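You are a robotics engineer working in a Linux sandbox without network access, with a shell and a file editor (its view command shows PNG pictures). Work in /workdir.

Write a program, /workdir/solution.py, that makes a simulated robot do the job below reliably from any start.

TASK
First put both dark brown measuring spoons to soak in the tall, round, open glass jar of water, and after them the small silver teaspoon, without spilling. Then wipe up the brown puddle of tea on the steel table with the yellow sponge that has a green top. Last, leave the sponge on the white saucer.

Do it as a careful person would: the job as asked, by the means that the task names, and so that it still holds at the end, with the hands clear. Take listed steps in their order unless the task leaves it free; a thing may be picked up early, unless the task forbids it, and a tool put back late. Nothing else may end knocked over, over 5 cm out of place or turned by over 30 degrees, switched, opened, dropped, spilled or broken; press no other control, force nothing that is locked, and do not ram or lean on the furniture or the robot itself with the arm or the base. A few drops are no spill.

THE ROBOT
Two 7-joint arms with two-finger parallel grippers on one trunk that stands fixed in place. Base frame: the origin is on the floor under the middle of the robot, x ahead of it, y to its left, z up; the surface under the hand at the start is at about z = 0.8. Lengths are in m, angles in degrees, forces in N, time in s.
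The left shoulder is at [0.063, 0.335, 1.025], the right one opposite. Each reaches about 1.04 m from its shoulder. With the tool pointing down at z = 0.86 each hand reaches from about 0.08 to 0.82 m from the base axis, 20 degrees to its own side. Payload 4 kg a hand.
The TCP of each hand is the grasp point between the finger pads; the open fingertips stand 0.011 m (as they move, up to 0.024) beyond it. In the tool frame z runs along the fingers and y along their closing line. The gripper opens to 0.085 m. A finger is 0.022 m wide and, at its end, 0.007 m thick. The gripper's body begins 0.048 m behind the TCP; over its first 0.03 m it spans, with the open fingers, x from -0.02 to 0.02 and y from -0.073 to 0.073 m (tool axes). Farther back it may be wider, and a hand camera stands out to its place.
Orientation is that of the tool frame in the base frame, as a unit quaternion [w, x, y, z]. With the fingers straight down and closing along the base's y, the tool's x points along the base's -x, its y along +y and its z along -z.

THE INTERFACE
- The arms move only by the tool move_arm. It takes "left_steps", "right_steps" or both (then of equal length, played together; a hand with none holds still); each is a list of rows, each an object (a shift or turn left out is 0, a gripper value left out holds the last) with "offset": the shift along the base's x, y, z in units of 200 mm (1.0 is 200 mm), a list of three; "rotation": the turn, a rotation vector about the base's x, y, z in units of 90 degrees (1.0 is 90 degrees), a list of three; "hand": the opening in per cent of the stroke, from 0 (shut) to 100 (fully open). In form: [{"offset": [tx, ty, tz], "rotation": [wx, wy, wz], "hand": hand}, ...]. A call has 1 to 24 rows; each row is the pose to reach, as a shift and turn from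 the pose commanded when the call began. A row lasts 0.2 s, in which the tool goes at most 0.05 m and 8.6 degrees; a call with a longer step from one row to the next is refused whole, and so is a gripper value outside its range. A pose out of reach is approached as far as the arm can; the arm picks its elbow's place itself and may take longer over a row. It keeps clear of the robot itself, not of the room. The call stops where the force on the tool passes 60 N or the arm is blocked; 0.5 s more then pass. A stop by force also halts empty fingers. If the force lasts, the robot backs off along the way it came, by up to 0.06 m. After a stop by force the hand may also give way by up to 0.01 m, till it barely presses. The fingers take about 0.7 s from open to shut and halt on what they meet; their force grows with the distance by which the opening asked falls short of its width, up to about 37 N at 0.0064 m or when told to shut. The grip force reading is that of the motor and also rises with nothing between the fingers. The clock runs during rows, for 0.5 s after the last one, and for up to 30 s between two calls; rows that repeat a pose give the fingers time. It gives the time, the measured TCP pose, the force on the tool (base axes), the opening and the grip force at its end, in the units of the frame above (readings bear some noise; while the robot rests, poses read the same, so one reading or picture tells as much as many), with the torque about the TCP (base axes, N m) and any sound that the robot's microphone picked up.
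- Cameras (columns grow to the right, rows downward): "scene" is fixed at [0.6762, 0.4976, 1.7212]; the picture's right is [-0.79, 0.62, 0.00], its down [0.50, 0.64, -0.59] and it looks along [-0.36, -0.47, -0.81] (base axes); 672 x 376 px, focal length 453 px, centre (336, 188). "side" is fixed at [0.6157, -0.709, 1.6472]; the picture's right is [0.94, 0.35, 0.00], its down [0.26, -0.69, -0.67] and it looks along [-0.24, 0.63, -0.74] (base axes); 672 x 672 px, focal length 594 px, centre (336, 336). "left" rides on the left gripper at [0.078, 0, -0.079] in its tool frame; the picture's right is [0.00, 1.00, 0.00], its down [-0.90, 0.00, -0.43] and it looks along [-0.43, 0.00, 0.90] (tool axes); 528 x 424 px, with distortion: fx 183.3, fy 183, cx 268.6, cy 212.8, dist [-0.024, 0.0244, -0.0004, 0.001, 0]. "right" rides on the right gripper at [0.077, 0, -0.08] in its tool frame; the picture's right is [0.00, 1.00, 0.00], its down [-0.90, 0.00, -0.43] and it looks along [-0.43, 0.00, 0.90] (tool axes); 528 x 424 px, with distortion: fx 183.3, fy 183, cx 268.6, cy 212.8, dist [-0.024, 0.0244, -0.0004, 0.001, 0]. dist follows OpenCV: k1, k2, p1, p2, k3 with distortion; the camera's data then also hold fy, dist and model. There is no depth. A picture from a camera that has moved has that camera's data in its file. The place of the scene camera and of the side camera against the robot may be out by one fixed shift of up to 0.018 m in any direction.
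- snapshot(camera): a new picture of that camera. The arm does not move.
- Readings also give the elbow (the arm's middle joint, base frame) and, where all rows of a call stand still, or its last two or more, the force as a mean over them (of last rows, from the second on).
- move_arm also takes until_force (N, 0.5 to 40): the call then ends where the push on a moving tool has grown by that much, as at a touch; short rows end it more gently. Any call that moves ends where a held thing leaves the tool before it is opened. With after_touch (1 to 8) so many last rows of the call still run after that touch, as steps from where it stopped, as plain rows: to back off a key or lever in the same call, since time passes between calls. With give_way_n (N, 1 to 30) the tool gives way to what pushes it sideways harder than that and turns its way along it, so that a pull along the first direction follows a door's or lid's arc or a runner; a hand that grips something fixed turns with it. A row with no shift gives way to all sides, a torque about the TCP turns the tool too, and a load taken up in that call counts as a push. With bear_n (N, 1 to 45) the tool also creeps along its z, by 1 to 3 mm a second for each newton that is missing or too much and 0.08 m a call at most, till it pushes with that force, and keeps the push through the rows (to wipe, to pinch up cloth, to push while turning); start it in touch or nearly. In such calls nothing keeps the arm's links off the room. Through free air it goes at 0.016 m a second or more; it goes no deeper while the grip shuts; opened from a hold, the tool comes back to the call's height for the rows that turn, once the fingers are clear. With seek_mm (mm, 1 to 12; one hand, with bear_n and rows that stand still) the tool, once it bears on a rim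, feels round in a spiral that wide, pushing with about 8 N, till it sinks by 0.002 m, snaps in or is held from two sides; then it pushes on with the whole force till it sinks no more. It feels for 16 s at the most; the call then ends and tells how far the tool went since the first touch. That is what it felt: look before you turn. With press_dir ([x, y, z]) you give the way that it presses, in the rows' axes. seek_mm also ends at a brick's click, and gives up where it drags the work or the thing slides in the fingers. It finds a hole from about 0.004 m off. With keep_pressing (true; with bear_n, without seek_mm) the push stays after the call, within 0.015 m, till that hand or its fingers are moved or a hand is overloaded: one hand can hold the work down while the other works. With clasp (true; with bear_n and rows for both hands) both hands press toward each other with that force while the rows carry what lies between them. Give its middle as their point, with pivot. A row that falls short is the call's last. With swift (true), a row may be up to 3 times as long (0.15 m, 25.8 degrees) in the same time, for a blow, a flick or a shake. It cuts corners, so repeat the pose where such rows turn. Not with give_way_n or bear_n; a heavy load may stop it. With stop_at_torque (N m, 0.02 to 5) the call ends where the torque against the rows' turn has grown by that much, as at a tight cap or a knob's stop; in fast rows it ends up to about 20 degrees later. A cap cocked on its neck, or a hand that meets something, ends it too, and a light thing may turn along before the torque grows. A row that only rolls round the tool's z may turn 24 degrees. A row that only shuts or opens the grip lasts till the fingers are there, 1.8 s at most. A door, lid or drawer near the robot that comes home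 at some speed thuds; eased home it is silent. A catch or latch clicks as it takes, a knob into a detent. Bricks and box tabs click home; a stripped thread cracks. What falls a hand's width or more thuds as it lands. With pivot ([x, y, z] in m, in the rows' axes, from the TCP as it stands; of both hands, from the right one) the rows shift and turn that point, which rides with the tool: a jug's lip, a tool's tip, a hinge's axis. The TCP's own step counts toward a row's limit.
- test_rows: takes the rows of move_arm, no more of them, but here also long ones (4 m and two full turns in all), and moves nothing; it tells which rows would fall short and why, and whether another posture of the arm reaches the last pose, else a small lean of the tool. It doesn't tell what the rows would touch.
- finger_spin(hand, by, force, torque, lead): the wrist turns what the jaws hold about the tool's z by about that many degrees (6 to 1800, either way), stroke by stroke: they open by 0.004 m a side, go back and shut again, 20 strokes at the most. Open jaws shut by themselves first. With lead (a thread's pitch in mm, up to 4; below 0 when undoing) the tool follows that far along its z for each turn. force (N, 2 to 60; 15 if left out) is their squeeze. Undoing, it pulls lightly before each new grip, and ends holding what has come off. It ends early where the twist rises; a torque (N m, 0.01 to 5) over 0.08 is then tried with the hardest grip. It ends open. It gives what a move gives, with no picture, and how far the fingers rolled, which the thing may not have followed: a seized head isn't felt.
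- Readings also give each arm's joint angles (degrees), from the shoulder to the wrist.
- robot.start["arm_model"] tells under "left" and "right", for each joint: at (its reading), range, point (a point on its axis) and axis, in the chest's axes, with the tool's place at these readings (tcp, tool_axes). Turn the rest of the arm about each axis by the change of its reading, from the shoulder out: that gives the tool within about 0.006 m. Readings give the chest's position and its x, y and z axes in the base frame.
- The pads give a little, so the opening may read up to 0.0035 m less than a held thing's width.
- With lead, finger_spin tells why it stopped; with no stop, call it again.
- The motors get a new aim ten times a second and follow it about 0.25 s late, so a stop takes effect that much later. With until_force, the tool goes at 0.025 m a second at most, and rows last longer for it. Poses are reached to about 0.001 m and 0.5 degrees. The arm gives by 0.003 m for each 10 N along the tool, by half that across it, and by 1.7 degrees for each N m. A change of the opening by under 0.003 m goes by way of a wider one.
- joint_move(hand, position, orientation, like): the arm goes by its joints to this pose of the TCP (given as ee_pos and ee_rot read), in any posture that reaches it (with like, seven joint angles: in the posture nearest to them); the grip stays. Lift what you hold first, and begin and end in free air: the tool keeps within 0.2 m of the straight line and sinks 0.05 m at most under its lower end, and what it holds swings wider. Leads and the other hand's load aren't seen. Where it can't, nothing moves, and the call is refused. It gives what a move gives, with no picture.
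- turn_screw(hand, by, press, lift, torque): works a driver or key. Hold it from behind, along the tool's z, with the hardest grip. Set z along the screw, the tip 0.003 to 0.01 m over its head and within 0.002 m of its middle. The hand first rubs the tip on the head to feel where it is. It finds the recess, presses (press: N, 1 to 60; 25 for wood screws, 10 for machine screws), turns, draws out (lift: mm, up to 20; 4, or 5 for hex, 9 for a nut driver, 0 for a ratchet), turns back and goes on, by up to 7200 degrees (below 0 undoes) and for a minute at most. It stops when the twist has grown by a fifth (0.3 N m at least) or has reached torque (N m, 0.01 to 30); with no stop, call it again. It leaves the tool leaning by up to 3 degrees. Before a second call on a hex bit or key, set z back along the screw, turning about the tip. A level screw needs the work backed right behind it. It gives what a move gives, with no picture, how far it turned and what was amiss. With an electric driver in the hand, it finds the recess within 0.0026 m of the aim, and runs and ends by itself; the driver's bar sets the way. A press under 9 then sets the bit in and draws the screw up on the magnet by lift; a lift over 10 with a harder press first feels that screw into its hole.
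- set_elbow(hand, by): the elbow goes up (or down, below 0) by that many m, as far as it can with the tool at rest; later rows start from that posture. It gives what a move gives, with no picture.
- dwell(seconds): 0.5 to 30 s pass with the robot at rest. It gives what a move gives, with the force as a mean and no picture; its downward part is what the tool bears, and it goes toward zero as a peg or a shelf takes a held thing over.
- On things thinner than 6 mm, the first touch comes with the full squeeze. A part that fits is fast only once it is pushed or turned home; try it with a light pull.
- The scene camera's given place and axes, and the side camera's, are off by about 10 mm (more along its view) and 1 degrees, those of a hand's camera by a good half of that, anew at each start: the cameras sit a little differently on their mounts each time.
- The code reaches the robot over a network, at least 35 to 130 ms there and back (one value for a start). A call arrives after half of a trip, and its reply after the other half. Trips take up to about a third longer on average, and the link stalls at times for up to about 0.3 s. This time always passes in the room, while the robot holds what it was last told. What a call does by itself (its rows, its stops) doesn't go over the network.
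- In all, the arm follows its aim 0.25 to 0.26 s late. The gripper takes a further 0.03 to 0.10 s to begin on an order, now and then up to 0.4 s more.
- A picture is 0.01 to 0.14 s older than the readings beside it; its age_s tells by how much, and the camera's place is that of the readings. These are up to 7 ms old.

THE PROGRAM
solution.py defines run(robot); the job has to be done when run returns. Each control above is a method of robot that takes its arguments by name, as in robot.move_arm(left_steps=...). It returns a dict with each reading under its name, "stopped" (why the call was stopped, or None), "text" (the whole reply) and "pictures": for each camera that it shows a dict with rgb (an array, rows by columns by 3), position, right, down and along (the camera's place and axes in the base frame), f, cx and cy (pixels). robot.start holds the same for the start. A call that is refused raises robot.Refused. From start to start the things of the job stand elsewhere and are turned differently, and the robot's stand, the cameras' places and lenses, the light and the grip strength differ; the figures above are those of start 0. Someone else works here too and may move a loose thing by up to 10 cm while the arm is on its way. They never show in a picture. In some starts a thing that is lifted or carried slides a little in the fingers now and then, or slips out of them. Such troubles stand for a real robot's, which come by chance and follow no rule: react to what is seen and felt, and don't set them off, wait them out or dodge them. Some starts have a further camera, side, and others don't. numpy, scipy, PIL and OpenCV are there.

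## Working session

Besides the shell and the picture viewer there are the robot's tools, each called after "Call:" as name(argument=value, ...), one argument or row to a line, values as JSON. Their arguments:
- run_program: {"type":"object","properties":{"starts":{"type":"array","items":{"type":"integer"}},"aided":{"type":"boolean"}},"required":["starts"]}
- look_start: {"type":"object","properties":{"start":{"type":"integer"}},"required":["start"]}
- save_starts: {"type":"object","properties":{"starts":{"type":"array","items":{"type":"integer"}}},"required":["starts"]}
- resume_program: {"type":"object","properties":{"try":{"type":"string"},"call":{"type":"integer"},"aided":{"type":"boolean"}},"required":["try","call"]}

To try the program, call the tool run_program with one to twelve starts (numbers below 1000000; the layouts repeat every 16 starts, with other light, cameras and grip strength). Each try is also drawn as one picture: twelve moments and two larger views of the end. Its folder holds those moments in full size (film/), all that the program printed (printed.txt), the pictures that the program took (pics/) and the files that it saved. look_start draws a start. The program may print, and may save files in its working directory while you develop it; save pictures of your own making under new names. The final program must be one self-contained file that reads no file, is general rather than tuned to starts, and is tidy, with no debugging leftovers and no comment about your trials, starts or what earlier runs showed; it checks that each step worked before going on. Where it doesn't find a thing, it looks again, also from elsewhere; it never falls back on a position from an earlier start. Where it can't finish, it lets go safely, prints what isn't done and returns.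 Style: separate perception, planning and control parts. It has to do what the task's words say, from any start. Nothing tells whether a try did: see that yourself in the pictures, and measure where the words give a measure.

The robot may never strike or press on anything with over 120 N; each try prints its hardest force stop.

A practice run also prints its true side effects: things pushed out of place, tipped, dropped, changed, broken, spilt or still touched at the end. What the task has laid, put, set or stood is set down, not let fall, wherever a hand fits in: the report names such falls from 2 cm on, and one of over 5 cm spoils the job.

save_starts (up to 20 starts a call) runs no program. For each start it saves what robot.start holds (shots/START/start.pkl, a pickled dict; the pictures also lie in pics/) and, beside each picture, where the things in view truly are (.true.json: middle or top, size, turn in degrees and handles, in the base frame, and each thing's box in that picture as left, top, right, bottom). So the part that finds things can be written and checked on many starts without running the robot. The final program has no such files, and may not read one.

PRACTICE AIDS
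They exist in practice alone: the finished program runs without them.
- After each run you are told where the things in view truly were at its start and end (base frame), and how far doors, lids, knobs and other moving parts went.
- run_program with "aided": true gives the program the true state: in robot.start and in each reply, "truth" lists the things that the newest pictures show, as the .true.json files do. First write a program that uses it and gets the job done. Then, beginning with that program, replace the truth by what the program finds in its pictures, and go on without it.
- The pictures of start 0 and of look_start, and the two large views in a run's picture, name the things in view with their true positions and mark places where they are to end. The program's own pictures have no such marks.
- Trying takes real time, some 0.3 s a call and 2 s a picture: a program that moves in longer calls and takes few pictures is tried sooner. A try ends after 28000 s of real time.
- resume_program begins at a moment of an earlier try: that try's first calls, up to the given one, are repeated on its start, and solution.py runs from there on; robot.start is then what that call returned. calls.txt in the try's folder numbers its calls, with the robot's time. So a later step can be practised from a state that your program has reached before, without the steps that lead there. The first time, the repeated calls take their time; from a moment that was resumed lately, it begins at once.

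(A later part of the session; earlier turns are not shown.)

```bash
cd /workdir && head -c 29000 src/c_see.py
```

```text
# ======================================================================================
# Perception: pictures and outlines
# ======================================================================================

CELL = 0.0025


@dataclass(frozen=True)
class Cue:
    """What marks a thing's edge: a mix of log colours that is lower inside it or, with no mix, any contrast.

    Edges steeper than faint (per pixel) all count much alike.
    """
    mix: tuple
    faint: float
    blur: float = 0.8

    def edges(self, light):
        """The gradient, and the field that weights() is tested against."""
        channel = cv2.GaussianBlur(light @ np.float32(self.mix or (1 / 3,) * 3), (0, 0), self.blur)
        gradient = np.dstack([cv2.Sobel(channel, cv2.CV_32F, *order, scale=1 / 8) for order in ((1, 0), (0, 1))])
        if self.mix:
            return gradient, gradient / np.sqrt((gradient**2).sum(2, keepdims=True) + self.faint**2)
        levels = np.clip(gradient * 1000 + 128.5, 0, 255).astype(np.uint8)
        shading = np.dstack([cv2.medianBlur(levels[..., axis].copy(), 15) for axis in (0, 1)])
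        gx, gy = np.moveaxis(gradient - (np.float32(shading) - 128) / 1000, 2, 0)
        grain = cv2.GaussianBlur(np.dstack([gx * gx - gy * gy, 2 * gx * gy, gx * gx + gy * gy]), (0, 0), 0.6)
        return gradient, grain / (grain[..., 2:] + self.faint**2)

    def weights(self, normals):
        """Where the normal is zero, any contrast counts against the thing."""
        x, y = normals[..., 0], normals[..., 1]
        return normals if self.mix else np.stack([x * x - y * y, 2 * x * y, x * x + y * y - 1], -1)


DARK = Cue((1 / 3, 1 / 3, 1 / 3), 0.06)
WATER_BLUE = Cue((1, -0.5, -0.5), 0.008, blur=1.2)
GREEN = Cue((1, -1, 0), 0.04)
CONTRAST = Cue((), 0.012)
SILVER = Cue((), 0.02)


def sample(image, pixels):
    flat = pixels.reshape(-1, 2).T[::-1]
    channels = np.moveaxis(np.atleast_3d(image), 2, 0)
    values = [ndimage.map_coordinates(channel, flat, order=1, mode="nearest") for channel in channels]
    return np.stack(values, -1).reshape(*pixels.shape[:-1], -1)


class View:
    """A picture of a hand camera; mount is the camera's place and rotation vector in the tool frame."""

    def __init__(self, picture, tool_pose, mount):
        self.picture = picture
        self.light = np.log(picture["rgb"].astype(np.float32) + 12)
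        self.edges = functools.cache(lambda cue, light=self.light: cue.edges(light))
        self.focal = np.array([picture["f"], picture.get("fy", picture["f"])])
        self.centre = np.array([picture["cx"], picture["cy"]])
        self.distortion = picture.get("dist", np.zeros(5))
        self.last_free_row = picture["cy"] + 0.1 * picture["f"]
        self.place(tool_pose, mount)

    def place(self, tool_pose, mount):
        self.tool_pose, self.mount = tool_pose, mount
        axes = tool_axes(tool_pose)
        self.position = tool_pose[:3] + axes @ mount[:3]
        self.axes = axes @ Rotation.from_rotvec(mount[3:]).as_matrix()
        return self

    def with_mount(self, mount):
        return copy.copy(self).place(self.tool_pose, mount)

    def in_tool_frame(self):
        """The same view for things fixed to the tool, which may lie between the fingers."""
        return self.down_to(1.1).place(np.array([0, 0, 0, 0, 180, 0]), self.mount)

    def down_to(self, slope):
        """The same view, used only as far as this below the picture's centre (in focal lengths)."""
        view = copy.copy(self)
        view.last_free_row = self.centre[1] + slope * self.focal[1]
        return view

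    def project(self, points):
        """Pixels of the points; those behind the camera land far outside the picture."""
        x, y, depth = np.moveaxis((points - self.position) @ self.axes, -1, 0)
        x, y = (np.where(depth > 0.01, np.clip(v / np.maximum(depth, 0.01), -3, 3), 3) for v in (x, y))
        k1, k2, p1, p2, k3 = self.distortion
        r2 = np.minimum(x * x + y * y, 4)
        gain = 1 + r2 * (k1 + r2 * (k2 + r2 * k3))
        bent = [x * gain + 2 * p1 * x * y + p2 * (r2 + 2 * x * x), y * gain + p1 * (r2 + 2 * y * y) + 2 * p2 * x * y]
        return np.stack(bent, -1) * self.focal + self.centre

    def shows(self, pixels):
        """True for pixels inside the picture and above the fingers."""
        return (pixels > 2).all(-1) & (pixels[..., 0] < self.light.shape[1] - 3) & (pixels[..., 1] < self.last_free_row)

    def from_above(self, grid, z):
        """The picture laid flat on a level plane, and the part of that which it shows."""
        pixels = self.project(np.dstack([grid, np.full(grid.shape[:2], z)])).astype(np.float32)
        return cv2.remap(self.light, pixels, None, cv2.INTER_LINEAR, borderMode=cv2.BORDER_REPLICATE), self.shows(pixels)


def ground_grid(low, high):
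    """The (x, y) of each cell of a map; x grows with the column and y with the row."""
    return np.dstack(np.meshgrid(np.arange(low[0], high[0], CELL), np.arange(low[1], high[1], CELL)))


def grid_round(middle, reach):
    return ground_grid(middle[:2] - reach, middle[:2] + reach)


@dataclass
class Outline:
    """Points on a thing's edges, with the edges' directions (anticlockwise as seen).

    part numbers the pieces that are judged apart.
    """
    points: np.ndarray
    tangents: np.ndarray
    part: np.ndarray
    cue: Cue

    @classmethod
    def of(cls, curves, cue, parts=None):
        """From a list of polylines."""
        steps = np.vstack([np.diff(curve, axis=0) for curve in curves])
        return cls(np.vstack([(curve[1:] + curve[:-1]) / 2 for curve in curves]),
                   steps / np.linalg.norm(steps, axis=1, keepdims=True),
                   np.repeat(parts or range(len(curves)), [len(curve) - 1 for curve in curves]), cue)

    def moved(self, axes, origin):
        """Several axes and origins give a stack of outlines, which are scored all at once."""
        axes = np.swapaxes(axes, -1, -2)
        return replace(self, points=self.points @ axes + origin[..., None, :], tangents=self.tangents @ axes)

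    def only(self, chosen):
        return Outline(self.points[chosen], self.tangents[chosen], self.part[chosen], self.cue)

    def with_margin(self, width):
        """The same, with points round it that have to be free of edges."""
        points = self.points + width * self.tangents[:, [1, 0, 2]] * [1, -1, 0]
        clear = np.flatnonzero([distance(point, self.points).min() > 0.9 * width for point in points])[::2]
        return Outline(np.vstack([self.points, points[clear]]), np.vstack([self.tangents, 0 * points[clear]]),
                       np.append(self.part, self.part[clear]), self.cue)

    def at(self, place):
        """Lying at (x, y, angle)."""
        place = np.asarray(place, float)
        return self.moved(turn(2, place[..., 2]), place * [1, 1, 0])

    def projected(self, view):
        """Its pixels, and its outward normals there."""
        pixels = view.project(self.points)
        along = view.project(self.points + 0.001 * self.tangents) - pixels
        return pixels, along[..., ::-1] * [-1, 1] / (np.linalg.norm(along, axis=-1, keepdims=True) + 1e-9)

    def support(self, view):
        """How well each point lies on an edge of the picture (1 at best), and whether it is in view."""
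        pixels, normals = self.projected(view)
        shown = view.shows(pixels)
        return (sample(view.edges(self.cue)[1], pixels) * self.cue.weights(normals)).sum(-1) * shown, shown

    def score(self, views):
        return sum(self.support(view)[0].mean(-1) for view in views)

    def visible_score(self, view, least_share):
        """The mean support of what is in view, for an outline of which a part is hidden."""
        support, shown = self.support(view)
        return support.sum() / max(shown.sum(), least_share * len(shown))

    def part_scores(self, views):
        """The mean support of each part; low for a part of which little is in view."""
        support, shown = np.sum([self.support(view) for view in views], axis=0)
        return np.bincount(self.part, support) / np.maximum(np.bincount(self.part, shown), 0.7 * np.bincount(self.part))

    def nearest_edges(self, view, reach):
        """The strongest edge within reach (pixels) of each point: its pixel, and its normal or zero if there is none."""
        pixels, normals = self.projected(view)
        steps = np.arange(-reach, reach + 0.1, 0.2)
        rise = (sample(view.edges(self.cue)[0], pixels[:, None] + steps[:, None] * normals[:, None]) * normals[:, None]).sum(-1)
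        rise = rise if self.cue.mix else np.abs(rise)
        peak = np.maximum(rise - 0.7 * rise.max(1, keepdims=True), 0) + 1e-9
        found = view.shows(pixels) & (rise.max(1) > np.maximum(rise[:, [0, -1]].max(1), self.cue.faint / 2))
        return pixels + (peak @ steps / peak.sum(1))[:, None] * normals, normals * found[:, None]


def ellipse(middle, half_length, half_width, count, first=0, last=360):
    flat = heading(np.linspace(first, last, count + 1)) * [half_length, half_width]
    return np.column_stack([flat, np.zeros(count + 1)]) + middle


def search(views, outline, grid, angles, count, allowed=True):
    """The likeliest places (x, y, angle) of an outline on a map."""
    parts = [outline.part == part for part in np.unique(outline.part)]
    reach = int(np.linalg.norm(outline.points[:, :2], axis=1).max() / CELL) + 2
    shape = [fft.next_fast_len(size + reach, real=True) for size in grid.shape[:2]]
    spectra = []
    for part in parts:
        flat = [view.from_above(grid, outline.points[part, 2].mean()) for view in views]
        total = sum(outline.cue.edges(light)[1] * (shown & allowed)[..., None] for light, shown in flat)
        total = total / np.sqrt(np.maximum(sum(shown for _, shown in flat), 1))[..., None]
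        spectra.append(fft.rfft2(np.moveaxis(np.float32(total), 2, 0), shape))
    best, best_angle = np.full(grid.shape[:2], -np.inf), np.zeros(grid.shape[:2])
    for angle in angles:
        turned = outline.at((0, 0, angle))
        weights = outline.cue.weights(turned.tangents[:, 1::-1] * [1, -1])
        columns, rows = -np.round(turned.points[:, :2] / CELL).astype(int).T
        kernels = np.zeros((len(parts), weights.shape[1], *shape), np.float32)
        for kernel, part in zip(kernels, parts):
            np.add.at(kernel, (slice(None), rows[part], columns[part]), weights[part].T / part.sum())
        matches = fft.irfft2((fft.rfft2(kernels) * spectra).sum(1), shape)[:, :grid.shape[0], :grid.shape[1]]
        score = matches.mean(0) + matches.min(0)
        best_angle[score > best] = angle
        best = np.maximum(best, score)
    peaks = np.argwhere(best == ndimage.maximum_filter(best, 9))
    peaks = peaks[np.argsort(-best[tuple(peaks.T)])[:count]]
    return [np.array([*grid[row, column], best_angle[row, column]]) for row, column in peaks]


def climb(score, start, steps):
    """The nearest maximum of a score; steps gives the size of each value's first changes."""
    start, steps = np.asarray(start, float), np.asarray(steps, float)
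    simplex = np.vstack([np.zeros(len(steps)), np.eye(len(steps))])
    result = optimize.minimize(lambda change: -score(start + change * steps), simplex[0], method="Nelder-Mead",
                               options={"initial_simplex": simplex, "xatol": 0.03, "fatol": 1e-3})
    return start + result.x * steps


def fit_to_edges(model, start, spread, reaches):
    """The values that lay a model on the pictures' edges; model(values) lists (view, outline, weight)."""
    def misfit(change, values, edges):
        values = values + change * spread
        offsets = [weight * ((view.project(outline.points) - pixels) * normals).sum(1)
                   for (view, outline, weight), (pixels, normals) in zip(model(values), edges)]
        return np.concatenate([*offsets, (values - start) / spread])

    values = start
    for reach in reaches:
        edges = [outline.nearest_edges(view, reach) for view, outline, _ in model(values)]
        fit = optimize.least_squares(misfit, np.zeros(len(start)), loss="soft_l1", args=(values, edges), max_nfev=8)
        values = values + fit.x * spread
    return values


def refine(views, outline, place, reach=0.004):
    """The best place (x, y, angle) near a rough one."""
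    steps = np.arange(-reach, reach + 1e-6, 0.002)
    places = place + np.array(list(itertools.product(steps, steps, (-5, -2.5, 0, 2.5, 5))))
    start = places[outline.at(places).score(views).argmax()]
    return climb(lambda place: outline.at(place).score(views), start, [0.001, 0.001, 1])


def locate(views, outline, grid, least, angles=(0,), count=1, allowed=True):
    """(quality, place) of up to count places where each part of the outline scores well enough, best first."""
    places = [refine(views, outline, place) for place in search(views, outline, grid, angles, count + 2, allowed)]
    found = []
    for quality, place in sorted(((outline.at(place).part_scores(views).min(), place) for place in places),
                                 key=lambda entry: -entry[0]):
        if quality >= least and all(distance(place, other) > 0.015 for _, other in found):
            found.append((quality, place))
    return found[:count]


# ======================================================================================
# Perception: the cameras' mounts
# ======================================================================================

def pad_outline():
    """The edges of the wide open finger pads that a hand's own camera sees, in the tool frame."""
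    near, far, tip, root = 0.0125, -0.0105, 0.0107, -0.0281
    face, bevel, back = 0.04285, 0.0434, 0.0487
    lines = np.array([[(near, bevel, root + 0.002), (near, bevel, tip - 0.003)],
                      [(near - 0.003, bevel, tip), (far + 0.003, face, tip)],
                      [(far, face, tip - 0.003), (far, face, root + 0.003)],
                      [(near, back, tip - 0.013), (near, back, root + 0.002)],
                      [(near, back - 0.001, root), (near, bevel + 0.001, root)]])
    lines = np.vstack([lines, lines[:, ::-1] * [1, -1, 1]])
    return Outline.of([np.linspace(a, b, 5 + int(np.linalg.norm(b - a) / 0.002)) for a, b in lines], DARK)


def stated_mount(picture, tool_pose):
    axes = tool_axes(tool_pose)
    turned = np.array([picture[name] for name in ("right", "down", "along")]) @ axes
    return np.concatenate([(picture["position"] - tool_pose[:3]) @ axes, Rotation.from_matrix(turned.T).as_rotvec()])


class Calibration:
    """Finds how a hand camera really sits, from views taken with the fingers wide open."""

    def __init__(self, views):
        """The fingers, which stay put while all else blurs in the pictures' mean, give the camera's shift."""
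        mean = {**views[0].picture, "rgb": np.mean([view.picture["rgb"] for view in views], 0)}
        self.views, self.pads = views, pad_outline()
        self.fingers = View(mean, views[0].tool_pose, views[0].mount).in_tool_frame()
        roughly = replace(self.pads, cue=replace(DARK, blur=2.5))
        shifts = itertools.product(*(np.arange(-reach, reach, 0.003) for reach in (0.021, 0.018, 0.027)))
        self.mount = max((self.fingers.mount + [*shift, 0, 0, 0] for shift in shifts),
                         key=lambda mount: roughly.score([self.fingers.with_mount(mount)]))
        self.refine([], tilt_spread=0.0005)

    def refine(self, things, tilt_spread=0.009):
        """Things on the table, as (outline, place), give its tilt: all views must show them at one place."""
        def model(values):
            mount, places = values[:6], values[6:].reshape(-1, 3)
            views = [view.with_mount(mount) for view in self.views]
            outlines = [outline.at(place) for (outline, _), place in zip(things, places)]
            return [(self.fingers.with_mount(mount), self.pads, 3.0), *itertools.product(views, outlines, [1.0])]

        start = np.concatenate([self.mount, *(place for _, place in things)])
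        spread = np.array([0.01] * 3 + [tilt_spread] * 3 + [0.02, 0.02, 10] * len(things))
        self.mount = fit_to_edges(model, start, spread, (5, 3.5, 2.5, 2))[:6]


# ======================================================================================
# Perception: the things
# ======================================================================================

def spoon_outline(kind):
    """The spoon's middle is over the origin and its bowl lies along x."""
    along = np.arange(0, kind.handle[-1][0], 0.003)
    right = np.column_stack([along, -kind.width(along) / 2, TABLE_Z + kind.height(along)])
    left = (right * [1, -1, 1])[::-1]
    bowl = [ellipse([kind.bowl_at, 0, TABLE_Z + kind.bowl_height], kind.bowl_length / 2, kind.bowl_width / 2, 18, *arc)
            for arc in ((-160, 0), (0, 160))]
    outline = Outline.of([right, left, np.linspace(left[-1], right[0], 7), *bowl], DARK if kind.dark else SILVER,
                         [0, 0, 0, 1, 2])
    return outline.at((-kind.length / 2, 0, 0))


def circle_outline(radius, z, cue):
    return Outline.of([ellipse([0, 0, z], radius, radius, 40, first, first + 180) for first in (0, 180)], cue)


def sponge_outline(bottom_z):
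    corners = np.array([[x * SPONGE_LENGTH / 2, y * SPONGE_WIDTH / 2, bottom_z + SPONGE_HEIGHT]
                        for x, y in ((-1, -1), (1, -1), (1, 1), (-1, 1), (-1, -1))])
    return Outline.of([np.linspace(a, b, 21)[2:-2] for a, b in itertools.pairwise(corners)], GREEN, [0, 1, 0, 1])


SPOON_OUTLINES = {kind: spoon_outline(kind) for kind in (MEASURING_SPOON, FACE_DOWN_SPOON, TEASPOON)}
LYING_OUTLINES = {**SPOON_OUTLINES, TEASPOON: SPOON_OUTLINES[TEASPOON].with_margin(0.012)}
WATER_OUTLINE = circle_outline(0.0473, WATER_Z, WATER_BLUE)
SAUCER_OUTLINE = circle_outline(SAUCER_RADIUS, TABLE_Z + SAUCER_HEIGHT, CONTRAST)
SPONGE_OUTLINES = {bottom_z: sponge_outline(bottom_z) for bottom_z in (TABLE_Z, SAUCER_BED_Z)}
TABLE_GRID = ground_grid((0.15, -0.68), (0.95, 0.68))
ALL_ANGLES = np.arange(0, 360, 5)


def find_landmarks(views):
    """The plainest things on the table, as (outline, place); they show up even through roughly known cameras."""
    wanted = ((SPOON_OUTLINES[MEASURING_SPOON], ALL_ANGLES, 2), (SAUCER_OUTLINE, (0,), 1))
    return [(outline, place) for outline, angles, count in wanted
            for _, place in locate(views, outline, TABLE_GRID, 0.4, angles, count)]


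def find_jar(views, grid, last_place):
    """The glass hardly shows, but the water's surface does; less of it will do where the jar was last seen."""
    rated = [(quality + 0.18 * (last_place is not None and distance(place, last_place) < 0.01), place[:2])
             for quality, place in locate(views, WATER_OUTLINE, grid, 0.2, count=2)]
    return best_of(entry for entry in rated if entry[0] > 0.43)


def find_saucer(views, grid):
    return next((place[:2] for _, place in locate(views, SAUCER_OUTLINE, grid, 0.6)), None)


def find_sponge(views, grid, saucer):
    """The sponge, on the table or on the saucer."""
    found = [(quality, Sponge(place[:2], place[2], bottom_z)) for bottom_z, outline in SPONGE_OUTLINES.items()
             for quality, place in locate(views, outline, grid, 0.4, np.arange(0, 180, 9))]
    return best_of((quality, sponge) for quality, sponge in found
                   if sponge.raised == (saucer is not None and distance(sponge.middle, saucer) < SAUCER_RADIUS + 0.015))


def sponge_in_fingers(view):
    """True if the sponge's green top runs evenly through the fingers."""
    view = view.in_tool_frame()
    along = 0.002 * np.arange(-35, 36)
    light = sample(view.light, view.project(np.outer(along, [1, 0, 0]) + [0, 0, 0.002]))
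    stretches, _ = ndimage.label(light[:, 1] - light[:, 0] > 0.15)
    green = along[(stretches == stretches[35]) & (stretches > 0)]
    return len(green) > 30 and abs(green.mean()) < 0.016


def find_spoons(views, kind, grid, count, scene):
    """Up to count spoons of a kind that lie on the table, the surest first."""
    allowed = np.ones(grid.shape[:2], bool)
    for thing, a, b, radius, _ in scene.blocks():
        if not (isinstance(thing, Spoon) and thing.kind.name == kind.name) and thing is not scene.saucer:
            allowed &= segment_distance(grid, a, b) > radius + 0.004
    found, least = [], 0.5 if kind.dark else 0.25 if len(views) < 3 else 0.16
    for way in WAYS_TO_LIE[kind]:
        if sum(quality > 0.8 for quality, _ in found) < count:
            places = locate(views, LYING_OUTLINES[way], grid, least, ALL_ANGLES, count, allowed)
            found += [(quality, Spoon(way, place[:2], place[2])) for quality, place in places]
    spoons = []
    for _, spoon in sorted(found, key=lambda entry: -entry[0]):
        if all(distance(spoon.middle, other.middle) > 0.015 for other in spoons):
            spoons.append(spoon)
    return spoons[:count]


def still_there(view, outline, place, reach):
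    """True if a thing, of which a part may be hidden, lies within reach of where it was seen."""
    place_now = refine([view], outline, place, reach)
    return outline.at(place_now).visible_score(view, 0.3) > 0.45 and distance(place_now, place) < 1.5 * reach


def find_hold(view, hold):
    """The spoon as it now sits in the fingers, where it may have slid and pivoted; None if it isn't seen."""
    view, whole = view.in_tool_frame(), SPOON_OUTLINES[hold.kind]
    beyond_fingers = whole.only(whole.points[:, 0] + hold.kind.length / 2 > hold.kind.grip_at + 0.014)

    def outline(slip):
        slipped = hold.slipped(*slip)
        return beyond_fingers.moved(slipped.axes, slipped.origin)

    def match(slip):
        return outline(slip).visible_score(view, 0.4) - abs(slip[0]) / 400 - abs(slip[1]) * 4

    trials = itertools.product(np.arange(-40, 31, 2.0), np.arange(-0.018, 0.013, 0.002), [0], [-1, 0, 1], [0])
    slip = fit_to_edges(lambda slip: [(view, outline(slip), 2.0)], np.array(max(trials, key=match)),
                        np.array([10, 0.005, 0.0005, 1, 0.0005]), (4, 3, 2))
    return hold.slipped(*slip) if outline(slip).visible_score(view, 0.4) > 0.4 else None


def darkness(view):
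    """For each pixel, from 0 to 1, how much darker it is than its surroundings."""
    grey = view.picture["rgb"].mean(2).astype(np.uint8)
    return np.clip((np.log(cv2.medianBlur(grey, 61) + 12.0) - view.light.mean(2)) / 0.2, 0, 1).astype(np.float32)


def possible_stands():
    """All ways (bowl, end) in which a measuring spoon may stand in the jar, from the jar's axis."""
    def disc(radius, step):
        points = np.array(list(itertools.product(np.arange(-radius, radius + 1e-6, step), repeat=2)))
        return points[np.linalg.norm(points, axis=1) <= radius]

    floor = JAR_FLOOR_Z + MEASURING_SPOON.bowl_length / 2 - 0.003
    bowls = np.array([[*spot, z] for spot in disc(0.036, 0.004) for z in (floor, floor + 0.022, floor + 0.044)])
    ends = disc(0.072, 0.004)
    bowls, ends = np.repeat(bowls, len(ends), 0), np.tile(ends, (len(bowls), 1))
    rise = np.sqrt(MEASURING_SPOON.bowl_at**2 - distance(bowls, ends) ** 2)
    return np.stack([bowls, np.column_stack([ends, bowls[:, 2] + rise])], 1)


def standing_spheres(standing):
    """Centres and radii of balls that together make up the measuring spoons in the jar."""
    kind = MEASURING_SPOON
    along = np.append(np.arange(0.006, kind.handle[-1][0], 0.006), kind.bowl_at)
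    radii = np.append(kind.width(along[:-1]) / 2, kind.bowl_width / 2)
    centres = [end + np.outer(along / kind.bowl_at, bowl - end) for bowl, end in standing]
    return np.reshape(centres, (-1, 3)), np.tile(radii, len(standing))


def silhouette(view, stand):
    """The pixels that a standing measuring spoon covers, at half the picture's size."""
    centres, radii = standing_spheres([stand])
    sizes = radii * view.focal[0] / ((centres - view.position) @ view.axes[:, 2])
    mask = np.zeros(view.light.shape[:2], np.uint8)
    for x, y, size in np.round(16 * np.column_stack([view.project(centres), sizes])).astype(int).tolist():
        cv2.circle(mask, (x, y), size, 1, -1, shift=4)
    return mask[::2, ::2] > 0


def find_standing(views, jar):
    """The one or two measuring spoons in the jar whose silhouettes best explain what is dark in the views."""
    darks, stands, axis = [darkness(view) for view in views], possible_stands(), np.append(jar, 0)
    for share, (view, dark) in itertools.product(np.linspace(0, 0.9, 10), zip(views, darks)):
        points = axis + stands[:, 0] + share * (stands[:, 1] - stands[:, 0])
        stands = stands[sample(cv2.dilate(dark, np.ones((3, 3))), view.project(points))[:, 0] > 0.6]
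    if not len(stands):
        return []
    stands = np.random.default_rng(0).permutation(stands)[:1500]
    pixels = [np.flatnonzero([silhouette(view, axis + stand) for view in views]) for stand in stands]
    used = np.unique(np.concatenate(pixels))
    covered = np.float32([np.isin(used, own) for own in pixels])
    worth = np.array(darks)[:, ::2, ::2].ravel()[used] - 0.4
    shared = (covered * worth) @ covered.T
    alone = shared.diagonal()
    together = (alone[:, None] + alone - shared) * (np.linalg.norm(stands[:, None, 0] - stands[:, 0], axis=2) > 0.022)
    if together.max() > 1.08 * alone.max() > 0:
        return [stands[index] for index in np.unravel_index(together.argmax(), together.shape)]
    return [stands[alone.argmax()]] if alone.max() > 50 else []


def tea_patches(views, grid, least_tint):
    """The patches of the table that are tinted like tea, each as its cells' (x, y), the largest first.

    A tint has to show in most of the views that cover it, which leaves out what the steel mirrors.
    """
    tints = []
    for view in views:
        light, shown = view.from_above(grid, TABLE_Z)
        tint = -np.diff(cv2.GaussianBlur(light, (0, 0), 0.8), axis=2)
        tints.append(np.where(shown[..., None], tint - (np.median(tint[shown], 0) if shown.any() else 0), np.inf))
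    covering = np.isfinite(tints).sum(0)
    middle = np.take_along_axis(np.sort(tints, 0), np.maximum(covering - 1, 0)[None] // 2, 0)[0]
    red, yellow = np.moveaxis(np.where(covering > 1, middle, 0), 2, 0)
    labels, count = ndimage.label((yellow > least_tint) & (red > 0) & (red < yellow))
    return sorted((grid[labels == label] for label in range(1, count + 1)), key=len, reverse=True)


def find_puddle(views, sponge):
    patches = [patch for patch in tea_patches(views, TABLE_GRID, 0.11)
               if len(patch) * CELL**2 > 0.001 and (sponge is None or distance(patch.mean(0), sponge.middle) > 0.065)]
    return next(iter(patches), None)


def find_tea_left(views, puddle):
    """The cells in and round the puddle's place that still show tea."""
    patches = tea_patches(views, grid_round(puddle.mean(0), 0.15), 0.07)
    return np.vstack([np.zeros((0, 2))] + [patch for patch in patches if len(patch) >= 3
                                           and distance(patch.mean(0), puddle).min() < 0.04])
```

```bash
cd /workdir && cat src/d_plan.py
```

```text
# ======================================================================================
# Planning
# ======================================================================================

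CLUTTER_HEIGHT, BACK_CLUTTER_HEIGHT = 0.105, 0.28
HIGH_CRUISE, LOW_CRUISE = TABLE_Z + 0.23, TABLE_Z + 0.08
SAFELY_OVER_TABLE_X = 0.44
FINGER_WIDTH = 0.022
TOP_GRASP_RATING = 3
SPONGE_SQUEEZE = 0.047


def fingertip_z(opening):
    """How far the fingertips stand beyond the TCP."""
    return float(np.interp(opening, [0, 0.02, 0.03, 0.05, 0.07, 0.085], [0.024, 0.0237, 0.0232, 0.021, 0.0165, 0.011]))


def cross_section(x_low, x_high, y_half, z, spacing=0.012):
    """Points round a rectangular cross-section of the hand."""
    xs = np.linspace(x_low, x_high, 2 + int((x_high - x_low) / spacing))
    ys = np.linspace(-y_half, y_half, 2 + int(2 * y_half / spacing))
    return [(x, y, z) for x in xs for y in ys if x in (x_low, x_high) or abs(y) == y_half]


def hand_points(opening):
    """Points on the skin of the hand and the wrist, in the tool frame."""
    tip, half = fingertip_z(opening), opening / 2
    points = []
    for back in np.linspace(0, 0.0375, 7):
        points += cross_section(-0.011, 0.011, half + 0.0075, tip - back, 0.03)
    for back, depth, width in ((0.042, 0.0135, half + 0.02), (0.046, 0.0135, half + 0.028), (0.051, 0.0135, half + 0.031),
                               (0.056, 0.019, half + 0.035), (0.066, 0.019, 0.044 + 0.4 * opening),
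                               (0.077, 0.019, 0.054 + 0.3 * opening), (0.088, 0.02, 0.063 + 0.2 * opening)):
        points += cross_section(-depth, depth, width, tip - back)
    points += cross_section(-0.02, 0.02, 0.07, -0.075) + cross_section(-0.038, 0.038, 0.04, -0.075, 0.02)
    for z in (-0.087, -0.105, -0.125):
        points += cross_section(-0.057, 0.102, 0.025, z, 0.02) + cross_section(-0.03, 0.03, 0.045, z, 0.02)
    for z in (-0.14, -0.175):
        points += cross_section(-0.04, 0.083, 0.05, z, 0.025)
    for z in np.arange(-0.2, -0.37, -0.04):
        points += [(*(0.047 * heading(angle)), z) for angle in range(0, 360, 45)]
    return np.array(points)


def block_distance(sideways, above):
    """Distance from an upright block, given those from its side and from its top."""
    return np.hypot(np.maximum(sideways, 0), np.maximum(above, 0)) + np.minimum(np.maximum(sideways, above), 0)


class Space:
    """The room that one hand may move in. load has points on what it holds; handled things are no obstacles."""

    def __init__(self, scene, side, other_arm, load, handled):
        self.scene, self.side, self.other_arm, self.load, self.handled = scene, side, other_arm, load, handled
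        self.blocks = [block[1:] for block in scene.blocks() if all(block[0] is not thing for thing in handled)]
        self.blocks += [(np.zeros(2), np.zeros(2), 0.04, 2.0)]
        self.blocks += [(shoulder(s)[:2], shoulder(s)[:2], 0.06, 1.1) for s in MIRROR]
        ground = np.array(scene.open_ground + [np.array([x, y]) for x in (-0.3, 0.2) for y in (-0.45, 0.45)])
        self.ground_edges, self.back_x = ConvexHull(ground).equations, ground[:, 0].max()

    def handling(self, thing):
        return Space(self.scene, self.side, self.other_arm, self.load, (*self.handled, thing))

    def gaps_to_things(self, points):
        gaps = [block_distance(segment_distance(points[..., :2], a, b) - radius, points[..., 2] - top).min()
                for a, b, radius, top in self.blocks]
        return gaps + [segment_distance(points, a, b).min() - 0.1 for a, b in itertools.pairwise(self.other_arm)]

    def gap_to_things(self, points):
        return min(self.gaps_to_things(points))

    def gap_to_clutter(self, points):
        inside = -(points[..., :2] @ self.ground_edges[:, :2].T + self.ground_edges[:, 2]).max(-1)
        height = points[..., 2] - TABLE_Z
        return min(block_distance(inside, height - CLUTTER_HEIGHT).min(),
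                   block_distance(self.back_x + 0.05 - points[..., 0], height - BACK_CLUTTER_HEIGHT).min())

    def gaps(self, poses, body):
        """The least gap to each thing, to the clutter and to the table."""
        points = placed(poses, body)
        return np.array([*self.gaps_to_things(points), self.gap_to_clutter(points), points[..., 2].min() - TABLE_Z])

    def overhang(self, poses):
        """How far a held thing gets toward the table's front edge, where it would be lost if it slipped."""
        return 0 if self.load is None else max(SAFELY_OVER_TABLE_X - placed(poses, self.load.mean(0)[None])[..., 0].min(), 0)

    def route(self, start, goal, body, cruise):
        """Waypoints from start to goal that keep clear and within the joints' ranges, or None."""
        if joint_margin(self.side, goal) < -2:
            return None
        most_overhang = self.overhang([start, goal]) + 0.02
        least_margin = min(0.0, joint_margin(self.side, start) - 2, joint_margin(self.side, goal) - 2)
        least_gaps = np.minimum(0.025, np.minimum(self.gaps(start, body), self.gaps(goal, body)) - 0.003)

        def free(*waypoints):
            path = sample_path(waypoints)
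            return (joint_margin(self.side, path) >= least_margin and self.overhang(path) <= most_overhang
                    and all((self.gaps(poses, body) >= least_gaps).all() for poses in (path[::4], path)))

        plain = (waypoints for waypoints in plain_routes(start, goal, cruise) if free(start, *waypoints))
        return next(plain, None) or winding_route(start, goal, free)


def plain_routes(start, goal, cruise):
    """Straight there, or up, across and down: first at the cruising height, then at others."""
    if distance(start, goal) < 0.15 or min(start[2], goal[2]) >= cruise:
        yield [goal]
    heights = [TABLE_Z + height for height in (0.08, 0.14, 0.23, 0.28, 0.33)]
    for height in sorted(heights, key=lambda height: abs(height - cruise) + (height < cruise)):
        up, over = at_height(start, max(height, start[2])), at_height(goal, max(height, goal[2]))
        for first in (shifted(up, *(0.3 * (goal - start)[:2])), up):
            yield [first, over, goal]
            for shift, yaw, tilt in ((0.4, 1, 0), (0.4, 0.5, 0), (0.4, 0.5, 1), (0.4, 0, 1), (1, 1, 0)):
                yield [first, first + (over - first) * [shift, shift, tilt, yaw, tilt, tilt], over, goal]


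def winding_route(start, goal, free):
    """Grows a tree of free moves from each end till the two meet; None if they don't."""
    def apart(a, b):
        return path_lengths([a, b], 0.1, 40)[-1]

    def nearest(tree, pose):
        return min(tree, key=lambda branch: apart(branch[-1], pose))

    random, trees = np.random.default_rng(0), ([[start]], [[goal]])
    for grown, spread in zip(itertools.cycle((0, 1)), np.linspace(0.12, 0.4, 900)):
        aim = start + (goal - start) * random.random(6) + random.normal(size=6) * [spread, spread, spread / 2, 30, 12, 0]
        branch = nearest(trees[grown], aim)
        branch = [*branch, branch[-1] + (aim - branch[-1]) / max(apart(branch[-1], aim), 1)]
        if free(*branch[-2:]):
            trees[grown].append(branch)
            other = nearest(trees[1 - grown], branch[-1])
            if free(branch[-1], other[-1]):
                return straightened(other + branch[::-1] if grown else branch + other[::-1], free)
    return None


def straightened(poses, free):
    """The waypoints after the first pose, without those that can be cut off."""
    last = next(i for i in range(len(poses) - 1, 0, -1) if i == 1 or free(poses[0], poses[i]))
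    return [poses[last]] + (straightened(poses[last:], free) if last < len(poses) - 1 else [])


def all_yaws(side):
    return -MIRROR[side] * np.arange(-30, 391, 15)


def yaw_turns(side, yaw):
    """The unwrapped values of a yaw that this arm's wrist may take."""
    first = yaw % 360 - 360 * (side == "right")
    return [value for value in (first - 360, first, first + 360) if -90 < -MIRROR[side] * value < 450]


def way_to_look(space, start, body, cruise, targets, spots, liked_yaw=None, lowest=-0.55):
    """The way to a pose with the camera at one of the spots (best first) and the targets in clear view.

    lowest tells how far toward the fingers the view is free, as a slope against the tool's z.
    """
    yaws, pitches = np.meshgrid(all_yaws(space.side), [0, -12, 12, -25, 25, -38, 38, 50])
    poses = np.zeros((yaws.size, 6))
    poses[:, 3], poses[:, 4] = yaws.ravel(), pitches.ravel()
    axes = tool_axes(poses)
    turning = np.abs(poses[:, 3] - (start[3] if liked_yaw is None else liked_yaw)) / 90 + np.abs(poses[:, 4]) / 30
    options = []
    for rank, spot in enumerate(spots):
        x, y, z = np.moveaxis((np.asarray(targets) - spot) @ axes, -1, 0)
        in_view = ((x < 0.36 * z) & (x > lowest * z) & (np.abs(y) < 0.9 * z)).all(1)
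        poses[:, :3] = spot - axes @ CAMERA_IN_TOOL
        margins = joint_margins(space.side, poses)
        costs = rank / 2 + turning + np.maximum(15 - margins, 0) / 8
        options += [(costs[i], poses[i].copy()) for i in np.flatnonzero(in_view & (margins > 2))]
    options.sort(key=lambda option: option[0])
    free = (pose for _, pose in options if space.gaps(pose, body).min() > 0.025)
    return next(filter(None, (space.route(start, pose, body, cruise) for pose in itertools.islice(free, 5))), None)


def spots_over(middle, heights, direction):
    return [np.array([*(middle[:2] + shift * heading(direction)), TABLE_Z + height])
            for shifts in ((0, 0.03, -0.03, 0.07, -0.07), (-0.11, -0.15)) for height in heights for shift in shifts]


def spots_beside_jar(jar, dip_yaw):
    """Places from which the right camera sees the water past the left hand."""
    sides = bearing(shoulder("right")[:2] - jar) + np.array([40, 15, 65, -10, -35, 85])
    sides = sorted(sides, key=lambda side: -min(abs(wrap(side - dip_yaw - 180)), 70))
    return [np.array([*(jar + reach * heading(side)), z])
            for side in sides for reach, z in ((0.2, 1.2), (0.26, 1.22), (0.33, 1.25))]


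@dataclass
class Grasp:
    """The pose at which the fingers shut, and their opening on the way down."""
    pose: np.ndarray
    opening: float

    def above(self, height):
        return shifted(self.pose, dz=height)


def rate_grasp(space, grasp):
    """Up to TOP_GRASP_RATING; None if the hand can't get down there."""
    descent = np.array([grasp.above(height) for height in (0.06, 0.03, 0.0)])
    margin = joint_margin(space.side, descent)
    if margin < -2:
        return None
    points = placed(descent, hand_points(grasp.opening))
    to_things, to_clutter = space.gap_to_things(points), space.gap_to_clutter(points)
    if to_things < 0.003:
        return None
    return min(margin, 10) / 10 + min(to_things, 0.02) / 0.01 + min(to_clutter, 0) / 0.015


def best_grasp(space, options, usable=lambda grasp: True):
    """The best usable one of (grasp, penalty) pairs, or None."""
    best, best_rating = None, -np.inf
    for grasp, penalty in sorted(options, key=lambda option: option[1]):
        if TOP_GRASP_RATING - penalty <= best_rating:
            break
        rating = rate_grasp(space, grasp)
        if rating is not None and rating - penalty > best_rating and usable(grasp):
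            best, best_rating = grasp, rating - penalty
    return best


def both_ways(*sizes):
    return [0] + [sign * size for size in sizes for sign in (-1, 1)]


def tip_lift(pitch, roll, opening):
    """How far the middle between the fingertips lies above their lowest corner."""
    return np.abs(np.sin(np.radians([pitch, roll]))) @ [FINGER_WIDTH / 2, opening / 2 + 0.0075]


def spoon_grasp(space, spoon):
    """Fingers on both edges of the handle, their tips on the table, the bowl under the camera.

    Where the hand doesn't fit upright and in line with the handle, it comes skewed or slanted.
    """
    along, options = spoon.kind.grip_at, []
    for skew, pitch, roll in itertools.product(both_ways(12, 24, 40), both_ways(10, 20), both_ways(8, 16)):
        opening = spoon.kind.width(along) + 0.017 + FINGER_WIDTH * abs(np.tan(np.radians(skew)))
        tips = spoon.point(along, tip_lift(pitch, roll, opening))
        penalty = abs(skew) / 12 + abs(pitch) / 5 + abs(roll) / 3
        options += [(Grasp(pose_placing([0, 0, fingertip_z(opening)], tips, yaw, pitch, roll), opening), penalty)
                    for yaw in yaw_turns(space.side, spoon.angle + 180 + skew)]

    def room_to_turn(grasp):
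        turned = Hold.taken(spoon, grasp.pose).points()
        return abs(wrap(grasp.pose[3] - 180 - spoon.angle)) < 1 or space.gap_to_things(placed(grasp.pose, turned)) > 0

    return best_grasp(space, options, room_to_turn)


@dataclass
class Dip:
    """A spoon is lowered straight down to the release pose, where its bowl is over spot (from the jar's axis)."""
    release: np.ndarray
    spot: np.ndarray
    bowl_z: float

    def with_bowl_at(self, z):
        return shifted(self.release, dz=z - self.bowl_z)

    @property
    def over(self):
        return self.with_bowl_at(HANDLES_TOP_Z + 0.035)


def release_opening(hold):
    return hold.kind.width(hold.kind.grip_at) + 0.01


def dip_options(hold, hand):
    """Release poses at yaw 0 for a jar at the origin, as low as the hand fits, each with a rating."""
    steps = np.arange(-0.03, 0.031, 0.005)
    floor = JAR_FLOOR_Z + hold.kind.bowl_length / 2 - 0.002
    poses = np.array([pose_placing(hold.bowl, [x, y, floor], 0, hold.angle - lean, roll)
                      for x, y, lean, roll in itertools.product(steps, steps, (8, 14, 20), (-8, 0, 8))
                      if np.hypot(x, y) <= 0.03])
    points = placed(poses, hand)
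    from_rim = np.maximum(np.abs(distance(points, (0, 0)) - (JAR_RADIUS + JAR_INNER_RADIUS) / 2) - 0.0015, 0)
    needed = JAR_RIM_Z + np.sqrt(np.maximum(0.006**2 - from_rim**2, 0)) - points[..., 2]
    lifts = np.where(from_rim < 0.006, needed, 0).max(1).clip(0)
    poses[:, 2] += lifts
    spoon = placed(poses, hold.points())
    from_wall = JAR_INNER_RADIUS - np.where(spoon[..., 2] < JAR_RIM_Z + 0.005, distance(spoon, (0, 0)), 0).max(1)
    lean = hold.angle - poses[:, 4]
    ratings = 700 * np.minimum(from_wall, 0.007) - 200 * lifts + lean / 8 - np.abs(poses[:, 5]) / 16
    fit = (from_wall > 0.003) & (lifts + floor < JAR_RIM_Z - 0.015)
    return poses[fit], ratings[fit]


def clearance_from(standing):
    """A function that gives, for sets of points that come straight down, the least gap to the spoons in the jar."""
    low, step, gaps = np.array([-0.1, -0.1, TABLE_Z]), 0.002, np.ones((101, 101, 116), np.float32)
    for centre, radius in zip(*standing_spheres(standing)):
        x, y, z = (np.float32(cells * step + offset) for cells, offset in zip(np.indices(gaps.shape, sparse=True), low - centre))
        gaps = np.minimum(gaps, np.sqrt(x * x + y * y + np.maximum(z, 0) ** 2) - np.float32(radius))

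    def least_gap(points):
        cells = np.moveaxis(np.round((points - low) / step).astype(int), -1, 0)
        return gaps.ravel()[np.ravel_multi_index(cells, gaps.shape, mode="clip")].min(-1)

    return least_gap


def plan_dip(space, hold, liked_yaw=None, blocked=()):
    """The dip that keeps best clear of the jar, of the spoons in it and of the spots found blocked; or None."""
    jar, body = space.scene.jar, hand_points(release_opening(hold))
    poses, ratings = dip_options(hold, body)
    if not len(poses):
        return None
    spoon, hand = placed(poses, hold.points()), placed(poses, body[body[:, 2] > -0.09])
    bowls = placed(poses, hold.bowl[None])[:, 0]
    sunk = spoon - np.outer(np.maximum(bowls[:, 2] - JAR_FLOOR_Z - 0.04, 0), [0, 0, 1])[:, None]
    gap = clearance_from(space.scene.standing)
    liked_yaw, pull = (280, 1 / 60) if liked_yaw is None else (liked_yaw, 1 / 12)
    rated = []
    for yaw in np.arange(180, 381, 10):
        about = turn(2, yaw)
        turned = np.column_stack([poses[:, :3] @ about.T + [*jar, 0], poses[:, 3] + yaw, poses[:, 4:]])
        raised = turned + np.outer(HANDLES_TOP_Z + 0.035 - bowls[:, 2], np.eye(6)[2])
        margins = np.minimum(joint_margins(space.side, turned), joint_margins(space.side, raised))
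        if margins.max() < 1:
            continue
        spots = (bowls @ about.T)[:, :2]
        total = (ratings + np.minimum(margins, 15) / 4 - pull * abs(yaw - liked_yaw)
                 + 800 * np.minimum(gap(spoon @ about.T), 0.005) + 400 * np.minimum(gap(sunk @ about.T), 0.005)
                 + 1500 * np.minimum(gap(hand @ about.T), 0.006)
                 - sum(600 * np.maximum(0.025 - distance(spots, spot), 0) for spot in blocked))
        best = np.argmax(np.where(margins >= 1, total, -np.inf))
        dip = Dip(turned[best], spots[best], bowls[best, 2])
        points = placed(dip.release, body)
        if joint_margin(space.side, sample_path([dip.over, dip.release])) > 0 and space.gap_to_things(points) > 0.01:
            rated.append((total[best] + 500 * min(space.gap_to_clutter(points) - 0.01, 0), dip))
    return best_of(rated)


def sponge_pose(middle, yaw, pitch, roll=0, bottom_z=TABLE_Z):
    """The fingertips end a little above the sponge's underside."""
    tips = [*middle, bottom_z + 0.007 + 0.7 * tip_lift(pitch, roll, SPONGE_SQUEEZE)]
    return pose_placing([0, 0, fingertip_z(SPONGE_SQUEEZE)], tips, yaw, pitch, roll)


def sponge_grasp(space, sponge, tea):
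    """Across the sponge's width, at a slant that also lets it get at the tea and onto the saucer."""
    @functools.cache
    def suits(pitch):
        return ((tea is None or wiping_strokes(space, tea, 0, pitch) is not None)
                and (space.scene.saucer is None or saucer_grasp(space.handling(space.scene.saucer), 0, pitch) is not None))

    bottom_z = SAUCER_BED_Z + 0.005 if sponge.raised else TABLE_Z
    options = [(Grasp(sponge_pose(sponge.middle, yaw, pitch, roll, bottom_z), FULL_OPENING),
                abs(skew) / 12 + abs(pitch) / 6 + abs(roll) / 4)
               for flip, skew, pitch, roll in itertools.product((0, 180), both_ways(18), both_ways(12, 24), both_ways(8, 16))
               for yaw in yaw_turns(space.side, sponge.angle + flip + skew)]
    return best_grasp(space, options, lambda grasp: suits(grasp.pose[4]))


def sponge_points():
    """The outline of the held sponge, in the tool frame."""
    return np.array(cross_section(-SPONGE_LENGTH / 2, SPONGE_LENGTH / 2, SPONGE_WIDTH / 2, 0.026, 0.02))


def wiping_strokes(space, tea, start_yaw, pitch):
    """Corners of a path that takes the sponge, broadside on, over all of the tea and back; None if there is no room."""
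    body = np.vstack([hand_points(SPONGE_WIDTH), sponge_points()])
    rated = []
    for yaw, overshoot in itertools.product(all_yaws(space.side), (0.02, 0.005, -0.012, -0.027)):
        along, across = tea @ heading(yaw), tea @ heading(yaw + 90)
        inset = 0.03 if overshoot > 0 else 0.043
        low, high = along.min() + inset, along.max() - inset
        lanes = np.linspace(low, high, 2 + int((high - low) / 0.055)) if high > low else [(low + high) / 2]
        reach = max(np.ptp(across) / 2 + overshoot, 0.012)
        ends = (across.min() + across.max()) / 2 + np.array([-reach, reach])
        corners = np.array([sponge_pose(lane * heading(yaw) + end * heading(yaw + 90), yaw, pitch)
                            for i, lane in enumerate(lanes) for end in ends[::(-1) ** i]])
        path = sample_path([shifted(corners[0], dz=0.05), *corners])
        margin = joint_margin(space.side, path)
        if margin > 0:
            points = placed(path, body)
            gap = min(space.gap_to_things(points), 0.025 + 0.3 * space.gap_to_clutter(points))
            rating = 400 * min(gap, 0.025) + min(margin, 15) / 5 - abs(yaw - start_yaw) / 120 + 60 * overshoot
            if gap > 0.007:
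                rated.append((rating, np.vstack([corners, corners[-2::-1]])))
    return best_of(rated)


def saucer_grasp(space, start_yaw, pitch):
    """The pose at which the held sponge lies in the middle of the saucer."""
    return best_grasp(space, [(Grasp(sponge_pose(space.scene.saucer, yaw, pitch, 0, SAUCER_BED_Z), FULL_OPENING),
                               abs(yaw - start_yaw) / 180) for yaw in all_yaws(space.side)])
```

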